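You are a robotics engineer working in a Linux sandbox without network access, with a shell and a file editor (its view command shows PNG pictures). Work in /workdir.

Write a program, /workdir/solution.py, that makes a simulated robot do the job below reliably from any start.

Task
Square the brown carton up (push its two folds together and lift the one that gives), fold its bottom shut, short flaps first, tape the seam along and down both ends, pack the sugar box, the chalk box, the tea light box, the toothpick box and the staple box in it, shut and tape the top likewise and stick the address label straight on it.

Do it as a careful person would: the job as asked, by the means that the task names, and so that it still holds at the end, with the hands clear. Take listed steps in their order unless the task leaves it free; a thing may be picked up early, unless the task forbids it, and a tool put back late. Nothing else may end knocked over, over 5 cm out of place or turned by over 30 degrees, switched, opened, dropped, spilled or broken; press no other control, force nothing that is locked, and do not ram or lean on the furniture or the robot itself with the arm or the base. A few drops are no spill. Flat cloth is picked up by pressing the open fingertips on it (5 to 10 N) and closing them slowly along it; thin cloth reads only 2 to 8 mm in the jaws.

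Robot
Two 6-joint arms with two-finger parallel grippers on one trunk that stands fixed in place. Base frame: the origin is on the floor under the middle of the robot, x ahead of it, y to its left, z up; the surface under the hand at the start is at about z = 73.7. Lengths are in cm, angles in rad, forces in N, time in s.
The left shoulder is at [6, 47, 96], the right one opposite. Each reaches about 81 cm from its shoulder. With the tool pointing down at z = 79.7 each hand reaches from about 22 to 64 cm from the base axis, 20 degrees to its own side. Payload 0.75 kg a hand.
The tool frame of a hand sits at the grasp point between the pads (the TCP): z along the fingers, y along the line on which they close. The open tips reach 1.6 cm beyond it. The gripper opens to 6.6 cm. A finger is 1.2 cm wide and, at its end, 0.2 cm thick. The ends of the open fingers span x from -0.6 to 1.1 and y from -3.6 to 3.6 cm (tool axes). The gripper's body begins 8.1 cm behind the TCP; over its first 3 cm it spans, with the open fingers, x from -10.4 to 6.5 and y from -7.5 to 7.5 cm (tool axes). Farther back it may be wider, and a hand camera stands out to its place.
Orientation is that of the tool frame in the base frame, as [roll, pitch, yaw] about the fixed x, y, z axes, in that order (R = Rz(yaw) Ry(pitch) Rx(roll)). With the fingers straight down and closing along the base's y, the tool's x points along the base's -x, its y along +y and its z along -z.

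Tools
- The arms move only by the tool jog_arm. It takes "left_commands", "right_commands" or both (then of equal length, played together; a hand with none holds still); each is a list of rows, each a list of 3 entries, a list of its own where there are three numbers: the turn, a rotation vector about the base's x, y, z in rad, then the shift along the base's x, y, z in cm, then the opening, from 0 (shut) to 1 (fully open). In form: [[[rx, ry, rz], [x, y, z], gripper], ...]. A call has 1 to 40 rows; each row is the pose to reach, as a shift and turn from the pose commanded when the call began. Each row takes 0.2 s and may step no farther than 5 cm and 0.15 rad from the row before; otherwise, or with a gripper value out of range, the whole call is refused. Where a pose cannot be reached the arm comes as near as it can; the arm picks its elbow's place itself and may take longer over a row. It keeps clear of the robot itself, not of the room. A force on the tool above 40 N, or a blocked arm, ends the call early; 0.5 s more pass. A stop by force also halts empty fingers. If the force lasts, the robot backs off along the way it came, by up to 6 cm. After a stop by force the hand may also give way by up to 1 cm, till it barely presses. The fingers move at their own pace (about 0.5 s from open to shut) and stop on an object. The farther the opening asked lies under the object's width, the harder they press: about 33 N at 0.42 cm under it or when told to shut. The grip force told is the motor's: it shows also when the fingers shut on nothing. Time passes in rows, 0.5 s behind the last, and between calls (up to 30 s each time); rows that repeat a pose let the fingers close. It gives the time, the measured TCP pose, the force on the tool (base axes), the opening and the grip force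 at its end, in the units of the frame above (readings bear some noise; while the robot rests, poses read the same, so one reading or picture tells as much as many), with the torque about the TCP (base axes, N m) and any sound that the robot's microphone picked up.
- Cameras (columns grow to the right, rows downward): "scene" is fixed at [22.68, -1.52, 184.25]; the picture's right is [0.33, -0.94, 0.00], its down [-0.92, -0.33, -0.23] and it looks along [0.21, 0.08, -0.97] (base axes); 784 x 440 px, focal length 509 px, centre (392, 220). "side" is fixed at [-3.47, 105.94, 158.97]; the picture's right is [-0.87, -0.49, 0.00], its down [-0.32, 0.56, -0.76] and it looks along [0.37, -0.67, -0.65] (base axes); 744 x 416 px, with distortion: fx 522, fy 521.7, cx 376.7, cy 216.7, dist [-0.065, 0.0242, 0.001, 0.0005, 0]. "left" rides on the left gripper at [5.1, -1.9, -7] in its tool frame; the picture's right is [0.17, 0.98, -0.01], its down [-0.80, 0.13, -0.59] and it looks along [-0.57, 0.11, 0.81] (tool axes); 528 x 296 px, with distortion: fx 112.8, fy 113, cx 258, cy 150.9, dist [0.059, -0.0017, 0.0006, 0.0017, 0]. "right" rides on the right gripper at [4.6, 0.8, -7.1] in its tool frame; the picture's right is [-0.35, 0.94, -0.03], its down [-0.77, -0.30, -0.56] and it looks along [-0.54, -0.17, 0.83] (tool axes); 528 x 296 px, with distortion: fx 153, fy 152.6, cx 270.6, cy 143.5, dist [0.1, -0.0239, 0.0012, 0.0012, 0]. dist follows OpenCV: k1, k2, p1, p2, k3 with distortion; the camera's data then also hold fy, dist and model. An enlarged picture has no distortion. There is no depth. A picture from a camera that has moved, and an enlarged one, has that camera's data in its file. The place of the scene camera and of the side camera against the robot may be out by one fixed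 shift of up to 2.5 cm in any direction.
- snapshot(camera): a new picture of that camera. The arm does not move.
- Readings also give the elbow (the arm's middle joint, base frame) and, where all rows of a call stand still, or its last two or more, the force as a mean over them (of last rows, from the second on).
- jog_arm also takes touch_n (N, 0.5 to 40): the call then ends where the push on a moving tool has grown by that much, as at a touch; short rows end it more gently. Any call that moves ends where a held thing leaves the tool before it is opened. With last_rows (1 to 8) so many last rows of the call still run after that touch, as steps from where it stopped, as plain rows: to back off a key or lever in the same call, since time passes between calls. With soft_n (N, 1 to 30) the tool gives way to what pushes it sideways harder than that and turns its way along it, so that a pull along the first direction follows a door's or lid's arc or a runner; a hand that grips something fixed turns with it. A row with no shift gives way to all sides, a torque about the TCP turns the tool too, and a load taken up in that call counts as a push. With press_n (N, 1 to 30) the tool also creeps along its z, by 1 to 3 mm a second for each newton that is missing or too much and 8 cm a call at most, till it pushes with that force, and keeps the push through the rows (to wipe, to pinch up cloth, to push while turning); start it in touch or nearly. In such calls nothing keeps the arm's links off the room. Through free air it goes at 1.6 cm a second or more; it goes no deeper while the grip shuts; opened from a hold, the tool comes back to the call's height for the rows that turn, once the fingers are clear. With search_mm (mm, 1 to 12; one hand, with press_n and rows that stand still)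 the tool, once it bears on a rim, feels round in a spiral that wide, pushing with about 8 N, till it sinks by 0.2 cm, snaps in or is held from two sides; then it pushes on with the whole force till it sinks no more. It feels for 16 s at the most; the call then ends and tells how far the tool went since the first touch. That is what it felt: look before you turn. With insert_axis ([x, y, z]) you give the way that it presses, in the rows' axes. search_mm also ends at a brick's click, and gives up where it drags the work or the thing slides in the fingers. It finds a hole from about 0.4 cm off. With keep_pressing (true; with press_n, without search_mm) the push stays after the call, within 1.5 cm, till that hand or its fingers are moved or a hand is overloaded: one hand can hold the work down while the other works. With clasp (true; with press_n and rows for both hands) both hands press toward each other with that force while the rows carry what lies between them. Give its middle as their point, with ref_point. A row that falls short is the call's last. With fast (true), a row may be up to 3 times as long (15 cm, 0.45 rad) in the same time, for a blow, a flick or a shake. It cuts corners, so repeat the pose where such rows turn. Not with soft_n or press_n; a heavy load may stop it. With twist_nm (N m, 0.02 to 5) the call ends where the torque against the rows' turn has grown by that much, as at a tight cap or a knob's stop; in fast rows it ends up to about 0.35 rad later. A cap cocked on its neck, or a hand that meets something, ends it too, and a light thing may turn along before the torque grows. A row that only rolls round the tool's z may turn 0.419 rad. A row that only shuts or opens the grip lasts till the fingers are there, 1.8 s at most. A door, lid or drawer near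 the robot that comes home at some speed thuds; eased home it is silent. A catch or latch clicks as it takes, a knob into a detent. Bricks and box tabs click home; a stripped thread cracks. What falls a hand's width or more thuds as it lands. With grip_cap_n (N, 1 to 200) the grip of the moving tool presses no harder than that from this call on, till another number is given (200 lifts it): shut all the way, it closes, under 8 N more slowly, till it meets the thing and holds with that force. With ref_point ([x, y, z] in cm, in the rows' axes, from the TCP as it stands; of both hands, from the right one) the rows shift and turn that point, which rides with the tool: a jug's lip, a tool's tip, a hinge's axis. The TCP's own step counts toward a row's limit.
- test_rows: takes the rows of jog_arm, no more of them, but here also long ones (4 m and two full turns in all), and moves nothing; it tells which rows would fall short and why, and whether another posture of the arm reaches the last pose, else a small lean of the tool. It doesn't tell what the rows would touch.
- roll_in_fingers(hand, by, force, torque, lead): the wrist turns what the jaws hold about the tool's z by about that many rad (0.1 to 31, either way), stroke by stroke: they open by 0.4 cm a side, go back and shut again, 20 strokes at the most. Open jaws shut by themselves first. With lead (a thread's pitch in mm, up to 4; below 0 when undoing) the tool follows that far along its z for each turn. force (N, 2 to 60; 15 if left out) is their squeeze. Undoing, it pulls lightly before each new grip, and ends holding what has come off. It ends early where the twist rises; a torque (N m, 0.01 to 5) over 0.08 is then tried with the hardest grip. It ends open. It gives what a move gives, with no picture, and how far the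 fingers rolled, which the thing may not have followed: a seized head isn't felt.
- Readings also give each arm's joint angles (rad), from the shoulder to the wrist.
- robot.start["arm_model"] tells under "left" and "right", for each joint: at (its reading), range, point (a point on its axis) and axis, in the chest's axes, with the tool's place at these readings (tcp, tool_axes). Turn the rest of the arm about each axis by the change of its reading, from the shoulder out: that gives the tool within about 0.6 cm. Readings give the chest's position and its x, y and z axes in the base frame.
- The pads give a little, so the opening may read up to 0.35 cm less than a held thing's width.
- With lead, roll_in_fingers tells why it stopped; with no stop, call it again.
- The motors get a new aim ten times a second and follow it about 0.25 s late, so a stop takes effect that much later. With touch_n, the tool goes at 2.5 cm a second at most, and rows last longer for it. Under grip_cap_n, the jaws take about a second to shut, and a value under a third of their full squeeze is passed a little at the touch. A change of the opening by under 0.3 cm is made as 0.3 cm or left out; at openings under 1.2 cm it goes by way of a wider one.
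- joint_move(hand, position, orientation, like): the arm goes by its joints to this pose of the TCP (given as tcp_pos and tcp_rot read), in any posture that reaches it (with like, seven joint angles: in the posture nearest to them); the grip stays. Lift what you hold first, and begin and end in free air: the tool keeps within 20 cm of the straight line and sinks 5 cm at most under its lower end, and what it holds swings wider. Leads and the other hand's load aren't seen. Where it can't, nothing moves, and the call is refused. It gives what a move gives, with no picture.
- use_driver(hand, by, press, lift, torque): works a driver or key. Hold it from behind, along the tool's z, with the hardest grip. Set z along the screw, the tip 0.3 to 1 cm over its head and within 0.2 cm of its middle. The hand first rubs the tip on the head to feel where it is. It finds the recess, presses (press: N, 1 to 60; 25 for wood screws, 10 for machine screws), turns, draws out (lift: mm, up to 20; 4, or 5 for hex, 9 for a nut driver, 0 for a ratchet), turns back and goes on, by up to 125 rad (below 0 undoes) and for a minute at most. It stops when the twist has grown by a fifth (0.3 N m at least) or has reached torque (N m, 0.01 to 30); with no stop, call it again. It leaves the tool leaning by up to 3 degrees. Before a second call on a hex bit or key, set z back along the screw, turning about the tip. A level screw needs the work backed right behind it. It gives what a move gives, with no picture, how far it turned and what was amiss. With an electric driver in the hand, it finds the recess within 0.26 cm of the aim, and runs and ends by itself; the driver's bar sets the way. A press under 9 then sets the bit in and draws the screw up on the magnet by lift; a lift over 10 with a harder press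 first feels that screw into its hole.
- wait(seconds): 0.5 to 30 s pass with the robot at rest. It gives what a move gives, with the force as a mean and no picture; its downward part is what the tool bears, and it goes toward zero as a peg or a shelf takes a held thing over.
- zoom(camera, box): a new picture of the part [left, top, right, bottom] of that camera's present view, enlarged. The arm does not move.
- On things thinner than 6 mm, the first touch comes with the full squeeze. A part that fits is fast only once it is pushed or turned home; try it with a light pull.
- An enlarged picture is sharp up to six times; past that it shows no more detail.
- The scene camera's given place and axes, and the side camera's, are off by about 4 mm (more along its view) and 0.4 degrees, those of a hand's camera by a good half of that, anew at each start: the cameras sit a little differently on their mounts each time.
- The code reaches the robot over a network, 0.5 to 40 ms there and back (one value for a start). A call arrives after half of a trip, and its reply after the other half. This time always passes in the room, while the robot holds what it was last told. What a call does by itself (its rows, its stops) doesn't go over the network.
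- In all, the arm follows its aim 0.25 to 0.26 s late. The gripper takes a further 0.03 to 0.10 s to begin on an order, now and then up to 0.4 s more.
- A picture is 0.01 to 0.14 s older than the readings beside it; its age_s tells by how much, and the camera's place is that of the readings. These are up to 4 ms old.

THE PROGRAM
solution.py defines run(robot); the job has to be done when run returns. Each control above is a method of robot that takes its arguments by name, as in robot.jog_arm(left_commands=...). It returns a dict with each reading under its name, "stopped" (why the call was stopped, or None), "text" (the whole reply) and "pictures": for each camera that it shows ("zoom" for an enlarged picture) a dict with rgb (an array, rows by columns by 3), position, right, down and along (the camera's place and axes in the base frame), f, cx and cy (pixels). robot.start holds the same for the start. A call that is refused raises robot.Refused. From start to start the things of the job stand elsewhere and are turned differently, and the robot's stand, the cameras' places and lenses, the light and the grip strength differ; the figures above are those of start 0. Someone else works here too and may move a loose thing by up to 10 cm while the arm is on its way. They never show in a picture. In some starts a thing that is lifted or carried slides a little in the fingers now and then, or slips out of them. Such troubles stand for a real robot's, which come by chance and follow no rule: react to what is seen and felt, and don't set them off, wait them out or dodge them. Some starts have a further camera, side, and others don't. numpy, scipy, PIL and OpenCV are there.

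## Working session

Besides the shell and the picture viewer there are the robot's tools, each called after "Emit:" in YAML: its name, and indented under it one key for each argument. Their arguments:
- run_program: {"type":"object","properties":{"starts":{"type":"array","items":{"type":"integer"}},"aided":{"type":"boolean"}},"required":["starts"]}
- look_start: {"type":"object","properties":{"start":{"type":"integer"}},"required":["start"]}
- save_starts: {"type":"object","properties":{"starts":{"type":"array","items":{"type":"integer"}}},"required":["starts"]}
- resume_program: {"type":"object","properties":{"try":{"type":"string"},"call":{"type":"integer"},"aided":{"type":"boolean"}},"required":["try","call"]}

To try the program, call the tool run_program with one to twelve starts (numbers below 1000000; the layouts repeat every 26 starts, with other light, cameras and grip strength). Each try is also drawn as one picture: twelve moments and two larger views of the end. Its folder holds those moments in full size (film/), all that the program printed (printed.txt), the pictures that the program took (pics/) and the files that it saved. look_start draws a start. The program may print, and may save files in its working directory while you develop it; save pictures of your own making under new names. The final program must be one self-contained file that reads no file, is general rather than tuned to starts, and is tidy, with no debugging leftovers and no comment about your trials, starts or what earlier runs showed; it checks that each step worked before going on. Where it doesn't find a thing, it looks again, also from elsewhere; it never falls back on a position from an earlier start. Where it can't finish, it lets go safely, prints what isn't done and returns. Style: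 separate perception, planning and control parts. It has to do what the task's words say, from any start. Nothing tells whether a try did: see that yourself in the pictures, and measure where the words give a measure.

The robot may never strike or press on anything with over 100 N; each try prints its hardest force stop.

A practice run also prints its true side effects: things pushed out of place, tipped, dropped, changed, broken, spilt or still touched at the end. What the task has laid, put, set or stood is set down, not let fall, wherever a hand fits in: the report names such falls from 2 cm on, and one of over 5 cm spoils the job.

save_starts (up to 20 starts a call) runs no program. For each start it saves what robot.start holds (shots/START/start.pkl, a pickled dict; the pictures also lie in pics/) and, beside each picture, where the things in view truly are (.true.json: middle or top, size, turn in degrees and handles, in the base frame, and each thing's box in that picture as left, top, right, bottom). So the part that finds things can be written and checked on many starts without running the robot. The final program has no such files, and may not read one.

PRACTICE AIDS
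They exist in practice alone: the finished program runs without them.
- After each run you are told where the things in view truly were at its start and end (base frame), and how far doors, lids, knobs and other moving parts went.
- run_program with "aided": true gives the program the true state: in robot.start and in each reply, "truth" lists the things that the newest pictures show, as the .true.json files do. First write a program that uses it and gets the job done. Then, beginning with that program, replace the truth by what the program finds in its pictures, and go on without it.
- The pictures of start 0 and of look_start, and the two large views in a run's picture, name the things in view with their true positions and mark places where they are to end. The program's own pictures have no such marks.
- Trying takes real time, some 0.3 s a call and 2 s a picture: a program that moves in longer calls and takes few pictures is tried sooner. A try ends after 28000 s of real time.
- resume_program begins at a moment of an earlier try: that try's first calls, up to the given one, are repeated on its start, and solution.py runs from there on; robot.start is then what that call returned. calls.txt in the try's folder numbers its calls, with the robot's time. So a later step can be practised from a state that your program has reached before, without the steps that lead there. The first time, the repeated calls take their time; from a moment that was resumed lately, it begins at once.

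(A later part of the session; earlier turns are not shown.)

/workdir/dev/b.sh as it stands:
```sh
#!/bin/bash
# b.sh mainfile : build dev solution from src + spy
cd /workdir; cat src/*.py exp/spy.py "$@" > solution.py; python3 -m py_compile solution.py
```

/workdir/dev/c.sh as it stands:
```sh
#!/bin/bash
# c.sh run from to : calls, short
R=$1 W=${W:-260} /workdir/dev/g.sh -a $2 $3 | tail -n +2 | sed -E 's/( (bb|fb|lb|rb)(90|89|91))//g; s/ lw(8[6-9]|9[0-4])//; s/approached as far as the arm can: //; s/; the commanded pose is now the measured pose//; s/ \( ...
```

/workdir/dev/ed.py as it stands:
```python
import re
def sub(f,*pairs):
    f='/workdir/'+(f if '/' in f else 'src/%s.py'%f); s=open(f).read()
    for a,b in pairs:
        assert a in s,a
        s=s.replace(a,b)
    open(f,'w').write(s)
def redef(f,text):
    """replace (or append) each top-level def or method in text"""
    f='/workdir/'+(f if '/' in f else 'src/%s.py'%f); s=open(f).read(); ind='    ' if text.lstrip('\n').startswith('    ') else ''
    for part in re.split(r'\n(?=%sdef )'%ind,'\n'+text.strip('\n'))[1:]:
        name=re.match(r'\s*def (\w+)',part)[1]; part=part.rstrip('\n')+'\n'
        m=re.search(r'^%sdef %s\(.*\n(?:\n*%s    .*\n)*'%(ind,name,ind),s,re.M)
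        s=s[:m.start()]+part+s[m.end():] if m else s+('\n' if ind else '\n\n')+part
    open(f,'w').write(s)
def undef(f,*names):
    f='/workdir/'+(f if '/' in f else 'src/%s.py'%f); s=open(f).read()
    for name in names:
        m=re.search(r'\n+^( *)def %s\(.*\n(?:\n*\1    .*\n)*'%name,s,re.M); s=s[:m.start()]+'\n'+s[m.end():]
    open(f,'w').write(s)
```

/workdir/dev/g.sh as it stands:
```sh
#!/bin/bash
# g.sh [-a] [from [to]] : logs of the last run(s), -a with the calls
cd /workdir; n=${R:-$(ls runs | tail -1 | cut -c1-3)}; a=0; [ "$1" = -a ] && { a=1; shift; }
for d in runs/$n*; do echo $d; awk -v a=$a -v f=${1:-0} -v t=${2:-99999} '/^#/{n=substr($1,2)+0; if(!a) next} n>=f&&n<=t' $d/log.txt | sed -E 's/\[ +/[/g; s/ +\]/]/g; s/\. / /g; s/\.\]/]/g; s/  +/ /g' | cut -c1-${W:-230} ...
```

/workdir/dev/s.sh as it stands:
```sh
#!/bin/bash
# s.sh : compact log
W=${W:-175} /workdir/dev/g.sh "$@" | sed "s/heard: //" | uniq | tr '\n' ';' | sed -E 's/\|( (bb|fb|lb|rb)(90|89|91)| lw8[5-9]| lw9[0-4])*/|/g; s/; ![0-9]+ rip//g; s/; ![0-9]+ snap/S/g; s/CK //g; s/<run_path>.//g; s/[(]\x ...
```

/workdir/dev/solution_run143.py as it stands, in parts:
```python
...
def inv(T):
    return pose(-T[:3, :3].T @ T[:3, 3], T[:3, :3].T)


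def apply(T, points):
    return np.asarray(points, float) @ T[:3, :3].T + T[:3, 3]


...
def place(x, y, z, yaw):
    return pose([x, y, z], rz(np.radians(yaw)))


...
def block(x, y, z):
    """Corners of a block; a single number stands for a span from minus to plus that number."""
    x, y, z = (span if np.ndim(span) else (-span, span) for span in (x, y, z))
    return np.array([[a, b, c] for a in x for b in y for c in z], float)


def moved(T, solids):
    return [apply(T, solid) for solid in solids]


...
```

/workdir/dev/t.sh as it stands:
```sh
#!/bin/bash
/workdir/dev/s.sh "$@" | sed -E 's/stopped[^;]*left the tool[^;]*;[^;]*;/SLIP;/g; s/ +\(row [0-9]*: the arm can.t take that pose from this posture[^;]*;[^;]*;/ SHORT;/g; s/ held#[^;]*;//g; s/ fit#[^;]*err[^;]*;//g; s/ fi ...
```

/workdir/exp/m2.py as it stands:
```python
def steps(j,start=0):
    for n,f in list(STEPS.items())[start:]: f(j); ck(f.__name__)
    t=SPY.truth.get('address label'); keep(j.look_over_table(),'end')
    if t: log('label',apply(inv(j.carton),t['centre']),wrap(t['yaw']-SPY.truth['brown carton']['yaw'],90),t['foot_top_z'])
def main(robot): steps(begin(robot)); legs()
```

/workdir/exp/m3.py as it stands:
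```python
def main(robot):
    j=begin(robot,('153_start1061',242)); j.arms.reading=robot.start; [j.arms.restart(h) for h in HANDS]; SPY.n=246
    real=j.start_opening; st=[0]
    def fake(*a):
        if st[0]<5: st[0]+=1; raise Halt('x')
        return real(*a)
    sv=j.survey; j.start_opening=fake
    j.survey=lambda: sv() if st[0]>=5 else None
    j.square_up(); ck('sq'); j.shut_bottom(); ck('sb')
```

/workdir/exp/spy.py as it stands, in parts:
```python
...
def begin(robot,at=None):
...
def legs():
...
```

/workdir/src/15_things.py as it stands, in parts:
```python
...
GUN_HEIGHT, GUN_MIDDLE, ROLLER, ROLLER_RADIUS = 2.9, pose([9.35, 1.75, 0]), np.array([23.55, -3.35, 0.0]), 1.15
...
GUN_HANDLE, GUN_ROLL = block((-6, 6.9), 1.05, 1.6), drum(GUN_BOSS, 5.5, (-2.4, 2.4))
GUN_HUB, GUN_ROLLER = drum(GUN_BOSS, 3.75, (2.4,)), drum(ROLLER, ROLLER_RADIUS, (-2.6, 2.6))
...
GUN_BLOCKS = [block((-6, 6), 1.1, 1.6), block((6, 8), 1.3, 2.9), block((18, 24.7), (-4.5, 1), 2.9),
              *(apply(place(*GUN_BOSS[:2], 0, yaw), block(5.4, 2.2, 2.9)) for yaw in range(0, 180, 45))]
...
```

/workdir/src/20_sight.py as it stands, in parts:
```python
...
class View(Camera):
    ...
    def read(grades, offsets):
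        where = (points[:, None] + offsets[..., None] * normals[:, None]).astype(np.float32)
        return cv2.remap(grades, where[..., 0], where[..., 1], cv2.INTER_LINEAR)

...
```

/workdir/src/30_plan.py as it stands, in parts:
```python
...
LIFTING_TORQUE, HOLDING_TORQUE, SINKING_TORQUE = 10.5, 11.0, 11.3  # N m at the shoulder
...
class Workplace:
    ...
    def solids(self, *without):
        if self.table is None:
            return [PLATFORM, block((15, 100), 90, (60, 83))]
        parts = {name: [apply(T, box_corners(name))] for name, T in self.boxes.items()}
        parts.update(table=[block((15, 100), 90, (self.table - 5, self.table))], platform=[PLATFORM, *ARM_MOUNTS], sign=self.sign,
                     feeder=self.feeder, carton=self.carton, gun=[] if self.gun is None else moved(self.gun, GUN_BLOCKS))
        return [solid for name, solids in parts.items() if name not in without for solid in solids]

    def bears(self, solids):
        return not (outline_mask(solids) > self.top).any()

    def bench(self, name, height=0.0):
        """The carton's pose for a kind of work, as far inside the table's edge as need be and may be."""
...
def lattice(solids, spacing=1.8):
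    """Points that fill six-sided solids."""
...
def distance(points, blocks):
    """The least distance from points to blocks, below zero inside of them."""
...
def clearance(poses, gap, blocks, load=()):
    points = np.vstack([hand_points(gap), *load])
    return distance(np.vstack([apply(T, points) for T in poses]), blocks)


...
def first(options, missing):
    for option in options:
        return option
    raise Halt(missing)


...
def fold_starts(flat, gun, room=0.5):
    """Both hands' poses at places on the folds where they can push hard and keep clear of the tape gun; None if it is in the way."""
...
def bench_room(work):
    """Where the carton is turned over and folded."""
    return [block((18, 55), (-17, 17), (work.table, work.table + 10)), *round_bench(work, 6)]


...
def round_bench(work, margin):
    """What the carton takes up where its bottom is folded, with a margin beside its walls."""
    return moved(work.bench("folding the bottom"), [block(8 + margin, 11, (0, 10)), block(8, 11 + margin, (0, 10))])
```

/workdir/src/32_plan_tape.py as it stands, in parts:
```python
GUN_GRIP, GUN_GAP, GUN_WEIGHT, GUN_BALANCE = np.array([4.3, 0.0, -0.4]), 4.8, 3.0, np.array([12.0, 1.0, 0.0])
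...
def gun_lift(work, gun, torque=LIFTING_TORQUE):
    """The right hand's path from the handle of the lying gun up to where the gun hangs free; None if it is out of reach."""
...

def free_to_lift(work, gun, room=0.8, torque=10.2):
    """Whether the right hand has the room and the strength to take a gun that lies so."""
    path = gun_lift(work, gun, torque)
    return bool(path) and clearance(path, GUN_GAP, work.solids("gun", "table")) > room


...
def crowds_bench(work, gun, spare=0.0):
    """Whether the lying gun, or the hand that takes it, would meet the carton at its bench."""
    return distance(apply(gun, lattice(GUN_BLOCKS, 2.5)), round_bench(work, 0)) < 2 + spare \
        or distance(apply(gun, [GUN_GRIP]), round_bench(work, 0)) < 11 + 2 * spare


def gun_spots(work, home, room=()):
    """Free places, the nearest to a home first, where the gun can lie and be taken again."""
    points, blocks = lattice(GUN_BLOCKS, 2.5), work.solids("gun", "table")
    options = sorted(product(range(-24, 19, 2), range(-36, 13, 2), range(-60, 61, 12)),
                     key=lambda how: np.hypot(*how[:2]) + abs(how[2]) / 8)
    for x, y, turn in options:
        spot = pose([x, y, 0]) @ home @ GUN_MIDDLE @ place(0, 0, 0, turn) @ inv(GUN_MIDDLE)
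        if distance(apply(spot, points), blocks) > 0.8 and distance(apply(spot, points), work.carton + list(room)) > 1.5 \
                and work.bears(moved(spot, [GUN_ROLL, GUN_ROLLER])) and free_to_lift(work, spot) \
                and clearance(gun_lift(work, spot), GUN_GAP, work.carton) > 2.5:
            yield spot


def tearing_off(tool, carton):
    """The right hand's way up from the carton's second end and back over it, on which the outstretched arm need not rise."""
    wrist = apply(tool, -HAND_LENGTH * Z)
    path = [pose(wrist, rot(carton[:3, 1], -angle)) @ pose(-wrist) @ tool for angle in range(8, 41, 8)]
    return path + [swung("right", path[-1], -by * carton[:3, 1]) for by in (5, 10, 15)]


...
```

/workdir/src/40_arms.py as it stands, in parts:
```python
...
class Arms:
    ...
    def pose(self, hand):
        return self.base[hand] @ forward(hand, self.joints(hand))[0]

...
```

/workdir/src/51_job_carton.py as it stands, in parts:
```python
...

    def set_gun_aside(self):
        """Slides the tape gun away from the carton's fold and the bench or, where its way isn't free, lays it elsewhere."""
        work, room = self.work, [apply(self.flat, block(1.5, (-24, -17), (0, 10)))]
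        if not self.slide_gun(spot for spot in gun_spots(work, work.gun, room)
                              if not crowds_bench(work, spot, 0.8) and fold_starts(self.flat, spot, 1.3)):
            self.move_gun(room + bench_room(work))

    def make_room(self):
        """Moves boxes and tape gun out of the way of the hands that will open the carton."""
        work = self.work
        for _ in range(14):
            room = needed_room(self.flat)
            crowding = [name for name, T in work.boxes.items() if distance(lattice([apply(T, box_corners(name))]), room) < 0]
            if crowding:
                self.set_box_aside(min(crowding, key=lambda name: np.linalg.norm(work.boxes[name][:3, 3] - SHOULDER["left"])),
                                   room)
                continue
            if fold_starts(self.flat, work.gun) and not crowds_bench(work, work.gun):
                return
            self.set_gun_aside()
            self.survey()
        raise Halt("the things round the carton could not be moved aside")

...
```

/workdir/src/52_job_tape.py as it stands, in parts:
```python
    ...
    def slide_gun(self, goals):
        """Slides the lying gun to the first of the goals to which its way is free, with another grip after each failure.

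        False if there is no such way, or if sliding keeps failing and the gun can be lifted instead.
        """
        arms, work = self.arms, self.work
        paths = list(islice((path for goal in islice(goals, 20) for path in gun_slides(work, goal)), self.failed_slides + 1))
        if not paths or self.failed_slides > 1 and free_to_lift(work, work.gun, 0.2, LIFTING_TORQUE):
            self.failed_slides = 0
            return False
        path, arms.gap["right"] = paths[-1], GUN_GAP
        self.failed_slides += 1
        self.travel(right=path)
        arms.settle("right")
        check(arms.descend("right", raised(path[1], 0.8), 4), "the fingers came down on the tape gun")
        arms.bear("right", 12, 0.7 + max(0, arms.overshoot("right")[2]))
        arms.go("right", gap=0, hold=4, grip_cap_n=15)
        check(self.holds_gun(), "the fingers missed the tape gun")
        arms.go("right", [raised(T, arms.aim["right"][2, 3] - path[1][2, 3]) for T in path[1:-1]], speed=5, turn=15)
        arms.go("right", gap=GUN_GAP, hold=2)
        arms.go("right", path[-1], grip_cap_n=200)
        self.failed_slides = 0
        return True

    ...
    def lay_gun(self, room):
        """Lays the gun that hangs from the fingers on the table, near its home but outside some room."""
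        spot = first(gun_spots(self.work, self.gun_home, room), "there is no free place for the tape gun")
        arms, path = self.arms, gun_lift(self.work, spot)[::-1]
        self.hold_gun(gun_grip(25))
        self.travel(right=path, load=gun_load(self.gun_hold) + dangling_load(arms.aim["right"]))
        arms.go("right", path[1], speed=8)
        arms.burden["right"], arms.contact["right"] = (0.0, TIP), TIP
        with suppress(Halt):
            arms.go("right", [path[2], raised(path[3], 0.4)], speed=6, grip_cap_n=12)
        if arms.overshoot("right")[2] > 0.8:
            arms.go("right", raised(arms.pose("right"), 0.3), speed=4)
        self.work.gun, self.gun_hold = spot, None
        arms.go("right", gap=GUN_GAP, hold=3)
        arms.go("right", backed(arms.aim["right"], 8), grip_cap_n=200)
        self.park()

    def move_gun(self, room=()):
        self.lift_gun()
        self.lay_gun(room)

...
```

```bash
cd /workdir && python3 - <<'P'
exec(open('dev/ed.py').read())
undef('32_plan_tape','crowds_bench')
sub('32_plan_tape',('def gun_spots(','''def bench_margin(work, gun):
    """How much room the lying gun, and the hand that takes it, have to spare beside the carton at its bench."""
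    return min(distance(apply(gun, lattice(GUN_BLOCKS, 2.5)), round_bench(work, 0)) - 2,
               (distance(apply(gun, [GUN_GRIP]), round_bench(work, 0)) - 11) / 2)


def gun_spots('''),('def tearing_off(','''def gun_place(work, home, room):
    """Where to lay the gun: near its home and outside some room or, failing that, as little inside it as may be."""
    for spot in gun_spots(work, home, room):
        return spot
    return max(gun_spots(work, home), key=lambda spot: distance(apply(spot, lattice(GUN_BLOCKS, 2.5)), room), default=home)


def tearing_off('''))
redef('32_plan_tape','''
def gun_spots(work, home, room=()):
    """Free places where the gun can lie and be taken again: the safest first and, of those, the nearest to a home."""
    points, blocks = lattice(GUN_BLOCKS, 2.5), work.solids("gun", "table")
    options = sorted(product(range(-24, 19, 2), range(-36, 13, 2), range(-60, 61, 12)),
                     key=lambda how: np.hypot(*how[:2]) + abs(how[2]) / 8)
    for (borne, limits), (x, y, turn) in product((([GUN_ROLL, GUN_ROLLER], (0.8, 10.2)), ([GUN_ROLL], (0.6, 10.4))), options):
        spot = pose([x, y, 0]) @ home @ GUN_MIDDLE @ place(0, 0, 0, turn) @ inv(GUN_MIDDLE)
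        if distance(apply(spot, points), blocks) > 0.8 and distance(apply(spot, points), work.carton + list(room)) > 1.5 \\
                and work.bears(moved(spot, borne)) and free_to_lift(work, spot, *limits) \\
                and clearance(gun_lift(work, spot), GUN_GAP, work.carton) > 2.5:
            yield spot
''')
sub('32_plan_tape',('def free_to_lift(work, gun, room=0.8, torque=10.2):','def free_to_lift(work, gun, room=0.2, torque=LIFTING_TORQUE):'))
sub('52_job_tape',('free_to_lift(work, work.gun, 0.2, LIFTING_TORQUE)','free_to_lift(work, work.gun)'),
 ('spot = first(gun_spots(self.work, self.gun_home, room), "there is no free place for the tape gun")','spot = gun_place(self.work, self.gun_home, room)'))
redef('51_job_carton','''
    def set_gun_aside(self):
        """Slides the tape gun away from the carton's fold and the bench or, where its way isn't free, lays it elsewhere.

        Returns the margin to the bench that could be had.
        """
        work, room = self.work, [apply(self.flat, block(1.5, (-24, -17), (0, 10)))]
        for margin in (0.8, 0.2, -0.5, -1.2):
            if self.slide_gun(spot for spot in gun_spots(work, work.gun, room)
                              if bench_margin(work, spot) > margin and fold_starts(self.flat, spot, 1.3)):
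                break
            if next(gun_spots(work, self.gun_home, room + bench_room(work)), None) is not None:
                self.move_gun(room + bench_room(work))
                break
        return margin
''')
sub('51_job_carton',('''        work = self.work
        for _ in range(14):''','''        work, margin = self.work, 0.8
        for _ in range(14):'''),('and not crowds_bench(work, work.gun):','and bench_margin(work, work.gun) > margin - 0.8:'),('            self.set_gun_aside()\n','            margin = self.set_gun_aside()\n'))
open('exp/m3.py','w').write("def main(robot): steps(begin(robot,('160_start1055',70)),1); legs()\n")
P
grep -n "free_to_lift\|crowds_bench" src/*.py exp/spy.py dev/*.py | cut -c1-170; dev/b.sh exp/m2.py exp/m3.py
```

```text
src/32_plan_tape.py:26:def free_to_lift(work, gun, room=0.2, torque=LIFTING_TORQUE):
src/32_plan_tape.py:110:                and work.bears(moved(spot, borne)) and free_to_lift(work, spot, *limits) \
src/52_job_tape.py:19:        if not paths or self.failed_slides > 1 and free_to_lift(work, work.gun):
src/52_job_tape.py:39:        return not free_to_lift(work, work.gun) and self.slide_gun(gun_spots(work, work.gun))
dev/solution_run143.py:1181:def free_to_lift(work, gun, room=0.8, torque=10.2):
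dev/solution_run143.py:1251:def crowds_bench(work, gun, spare=0.0):
dev/solution_run143.py:1265:                and work.bears(moved(spot, [GUN_ROLL, GUN_ROLLER])) and free_to_lift(work, spot) \
dev/solution_run143.py:1860:                              if not crowds_bench(work, spot, 0.8) and fold_starts(self.flat, spot, 1.3)):
dev/solution_run143.py:1873:            if fold_starts(self.flat, work.gun) and not crowds_bench(work, work.gun):
dev/solution_run143.py:2181:        return not free_to_lift(work, work.gun, 0.2, LIFTING_TORQUE) and self.slide_gun(gun_spots(work, work.gun))
```

Emit:
resume_program:
  try: "160_start1055"
  call: 70
  aided: true

```text
start 1055: the program ran to its end; ended at 1798 s after 765 calls; force stops 1, the hardest at 40 N; side effects: none; picture: runs/161_start1055/film.png
truly, at the start (base frame, cm): brown carton middle [43.0, 25.5, 73.3], turned -85.0 degrees; sugar box middle [26.9, 59.3, 74.9], turned -95.0 degrees; brown carton inside top [38.6, 25.1, 81.0], turned -85.0 degrees; chalk box middle [51.5, 45.1, 74.2], turned -98.0 degrees; tea light box middle [28.4, 46.0, 74.8], turned -94.0 degrees; toothpick box middle [37.6, 54.4, 74.8], turned -74.0 degrees; staple box middle [24.7, 34.6, 74.4], turned 108.0 degrees; address label middle [44.2, -26.7, 80.7], turned -90.0 degrees; brown carton back bottom flap middle [35.5, 9.8, 74.2], turned to 0.0 degrees (shut 90.0, open 0.0); brown carton back wall middle [44.3, 10.6, 74.2], turned to 178.0 degrees (shut 90.0, open 0.0); brown carton front bottom flap middle [34.2, 24.7, 73.3], turned to 0.0 degrees (shut 90.0, open 0.0); brown carton left bottom flap middle [34.3, 27.8, 74.0], turned to 0.0 degrees (shut 90.0, open 0.0); red tape gun middle [49.5,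 -9.5, 76.0], turned 9.0 degrees; brown carton back top flap middle [53.2, 11.3, 74.2], turned to 0.0 degrees (shut 90.0, open 0.0); brown carton left wall middle [42.8, 28.5, 74.0], turned to 2.0 degrees (shut 90.0, open 0.0); brown carton left top flap middle [51.2, 29.2, 74.0], turned to 0.0 degrees (shut 90.0, open 0.0)
truly, at the end (base frame, cm): brown carton middle [45.4, 17.4, 78.4], turned -38.0 degrees; sugar box middle [40.3, 11.2, 75.3], turned 53.0 degrees; brown carton inside top [40.7, 11.3, 73.9], turned -38.0 degrees; chalk box middle [40.5, 11.5, 78.2], turned 54.0 degrees; tea light box middle [45.5, 6.8, 75.6], turned 53.0 degrees; toothpick box middle [33.7, 15.5, 75.6], turned -129.0 degrees; staple box middle [41.4, 12.8, 80.6], turned -126.0 degrees; address label middle [39.0, 8.9, 83.6], turned 54.0 degrees
truly, parts that move: brown carton back bottom flap turns from 90 (shut) to 0 (open) degrees: 0 at the start, -0.2 to 90.3 on the way, 90 at the end; brown carton back wall turns from 90 (shut) to 0 (open) degrees: 178 at the start, 45 to 178 on the way, 89.2 at the end; brown carton front bottom flap turns from 90 (shut) to 0 (open) degrees: 0 at the start, 0 to 90.3 on the way, 90 at the end; brown carton left bottom flap turns from 90 (shut) to 0 (open) degrees: 0 at the start, -14.4 to 125.1 on the way, 89.7 at the end; brown carton back top flap turns from 90 (shut) to 0 (open) degrees: 0 at the start, -95.2 to 90.3 on the way, 90.3 at the end; brown carton left wall turns from 90 (shut) to 0 (open) degrees: 2 at the start, 2 to 135 on the way, 90.8 at the end; brown carton left top flap turns from 90 (shut) to 0 (open) degrees: 0 at the start, -13.3 to 125.6 on the way, 90 at the end; brown carton front top flap turns from 90 (shut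) to 0 (open) degrees: 0 at the start, -5.5 to 90.3 on the way, 90.2 at the end
```

```bash
cd /workdir && dev/t.sh | cut -c1-600
```

```text
runs/161_start1055;w 32.2;again: a fingertip went over its fold.;155;218; !232 stopped in row 5 (right hand):  40 N;again;333;560;611;723;779;819;label [-2.6 -0.5 4.7] 2.0 [83.6, 83.7];
```

```bash
cd /workdir && dev/c.sh 161_start1055 225 236 | cut -c1-150; grep -n "^w 32" runs/161_start1055/log.txt; dev/c.sh 161_start1055 94 112 | cut -c1-190
```

```text
#226 r [57.6 -33.3 87.4] e [4.1 -16.4 5.1] F [-6 -1 0] o 4.8 | bb53 fb53 rb88 C[32.3 -4.9 85.8] -42 90
#227 r [53.4 -16.8 82.4] e [-.1 .1 .1] F [-5 -4 2] o 4.8 | bb53 fb53 rb88 C[32.3 -4.9 85.8] -42 90
#229 r [54.7 -16.3 76.4] e [.1 -.1 .2] F [-5 -4 1] o 4.8 | fb53 C[32.3 -4.9 85.8] -42 90
#230 r [54.9 -16.2 74.6] e [0 -0 .2] F [-6 -4 4] o 4.8 | fb53 C[32.3 -4.9 85.8] -42 90
#231 r [55.2 -16.4 74.4] e [.3 -.3 0] F [-2 -1 2] o 2.3 | fb53 C[32.3 -4.9 85.8] -42 90
#232 r [54.1 -16.1 75.4] e [-1.2 -.1 -25.3] F [-5 -4 0] o 2.2 | fb53 C[32.3 -4.9 85.8] -42 90
 !232 stopped in row 5 (right hand): the force on the tool passed its limit at 40 N (the reading
#233 | fb53 C[32.3 -4.9 85.8] -42 90
Trying again: stopped in row 5 (right hand): the force on the tool passed its limit at 40 N (the readings are from after the stop).
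#234 l [10 76 106.2] e [0 0 0] F [-1 0 -2] o 1.5 r [53.9 -16 75.2] e [0 0 0] F [3 2 -3] o 2.2 | fb53 C[32.3 -4.9 85.8] -42 90
#235 l [10 76 106.2] e [-.1 -.1 0] F [-1 -2 -2] o 3.5 | fb53 C[32.3 -4.9 85.8] -42 90
#236 r [52.6 -16.3 82.1] e [-.1 .2 0] F [2 2 -7] o 2.2 | fb53 C[32.3 -4.9 85.8] -42 90
28:w 32.2
#94 l [42.1 36.7 74.1] e [-.2 0 .1] F [-3 0 1] o .0 r [46.2 2.3 74.8] e [-.3 .1 -.1] F [2 2 2] o 6.6 | lw2 C[43 25.5 73.3] -85 0
#95 l [42.3 36.6 73.9] e [-.1 -.1 .2] F [-3 1 3] o .0 r [46.1 2.3 74.5] e [-.3 0 -.1] F [-1 -2 2] o 6.6 | lw2 C[43 25.5 73.3] -85 0
#96 l [42.3 36.7 73.5] e [0 -0 .1] F [-4 2 5] o .0 r [46.1 2.3 74.3] e [-.3 0 .1] F [-4 -5 5] o 6.6 | lw2 C[43 25.5 73.3] -85 0
#97 l [42.4 36.7 73.4] e [0 -0 .4] F [-10 2 13] o .0 r [46.2 2.3 74.4] e [-.3 0 .6] F [-7 -8 8] o 6.6 | lw2 C[43 25.5 73.3] -85 0
#98 l [42.3 36.7 73.4] e [0 -0 .2] F [-3 2 4] o .0 r [46.1 2.3 74.4] e [-.3 0 .3] F [-5 -3 2] o 6.6 | lw2 C[43 25.5 73.3] -85 0
#99 l [42.4 36.7 73.6] e [.1 0 .1] F [5 0 -4] o .0 r [46.1 2.3 74.4] e [-.4 0 -.1] F [8 9 0] o 6.6 | lw2 C[43 25.5 73.3] -85 0
#100 r [46 2.2 74.5] e [-.4 -.1 -.2] F [8 10 -3] o 6.6 | lw2 C[43 25.5 73.3] -85 0
#101 r [46.1 2.3 75] e [-.3 0 -0] F [6 7 -3] o 6.6 | lw2 C[43 25.5 73.3] -85 0
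#102 r [46 2.2 75] e [-.4 -.1 -.2] F [1 1 -2] o 6.6 | lw2 C[43 25.5 73.3] -85 0
#103 r [46 2.2 75.2] e [-.4 0 -.1] F [4 4 -3] o 6.6 | lw2 C[43 25.5 73.3] -85 0
#104 l [41.9 35.2 73.5] e [.1 .2 .1] F [-1 0 0] o .0 r [44.7 3.9 75.9] e [.1 .2 .6] F [-2 -3 1] o 6.6 | lw2 C[43 24.9 73.3] -85 0
#105 l [41.6 34.6 73.6] e [-.3 -.6 0] F [-2 0 -2] o .0 r [43.1 5.6 77] e [-1.5 1.7 1.1] F [-5 -7 2] o 6.6 | lw2 C[43.1 24.2 73.3] -85 0
w 32.2
Trying again: a fingertip went over its fold.
#106 l [41.6 34.6 73.6] e [0 0 0] F [0 0 -2] o .0 r [43.2 5.7 77.2] e [.1 0 .2] F [-1 0 -2] o 6.6 | lw2 C[43.1 24.2 73.3] -85 0
#107 l [41.3 36.9 80] e [-.2 0 -.1] F [1 0 -4] o .0 | lw2 C[43.1 24.2 73.3] -85 0
#108 r [43.2 5.7 77.2] e [0 .1 .3] F [-2 -2 -1] o 6.6 | lw2 C[43.1 24.2 73.3] -85 0
#109 r [42.9 4.3 83.9] e [.1 0 .1] F [1 2 -4] o 6.6 | lw2 C[43.1 24.2 73.3] -85 0
#110 l [9.8 75.8 106.1] e [-.2 -.2 .1] F [0 2 -3] o .0 r [16.5 -77.7 105.6] e [6.5 -1.7 -.4] F [0 -4 1] o 6.6 | C[43.1 24.2 73.3] -85 0
#111 l [9.8 75.8 106.1] e [-.2 -.2 .1] F [0 2 -3] o .0 r [9.9 -75.9 105.9] e [-.1 .1 -.1] F [1 -4 1] o 6.6 | C[43.1 24.2 73.3] -85 0
```

```bash
cd /workdir && dev/b.sh exp/m2.py
```

```text
(no output)
```

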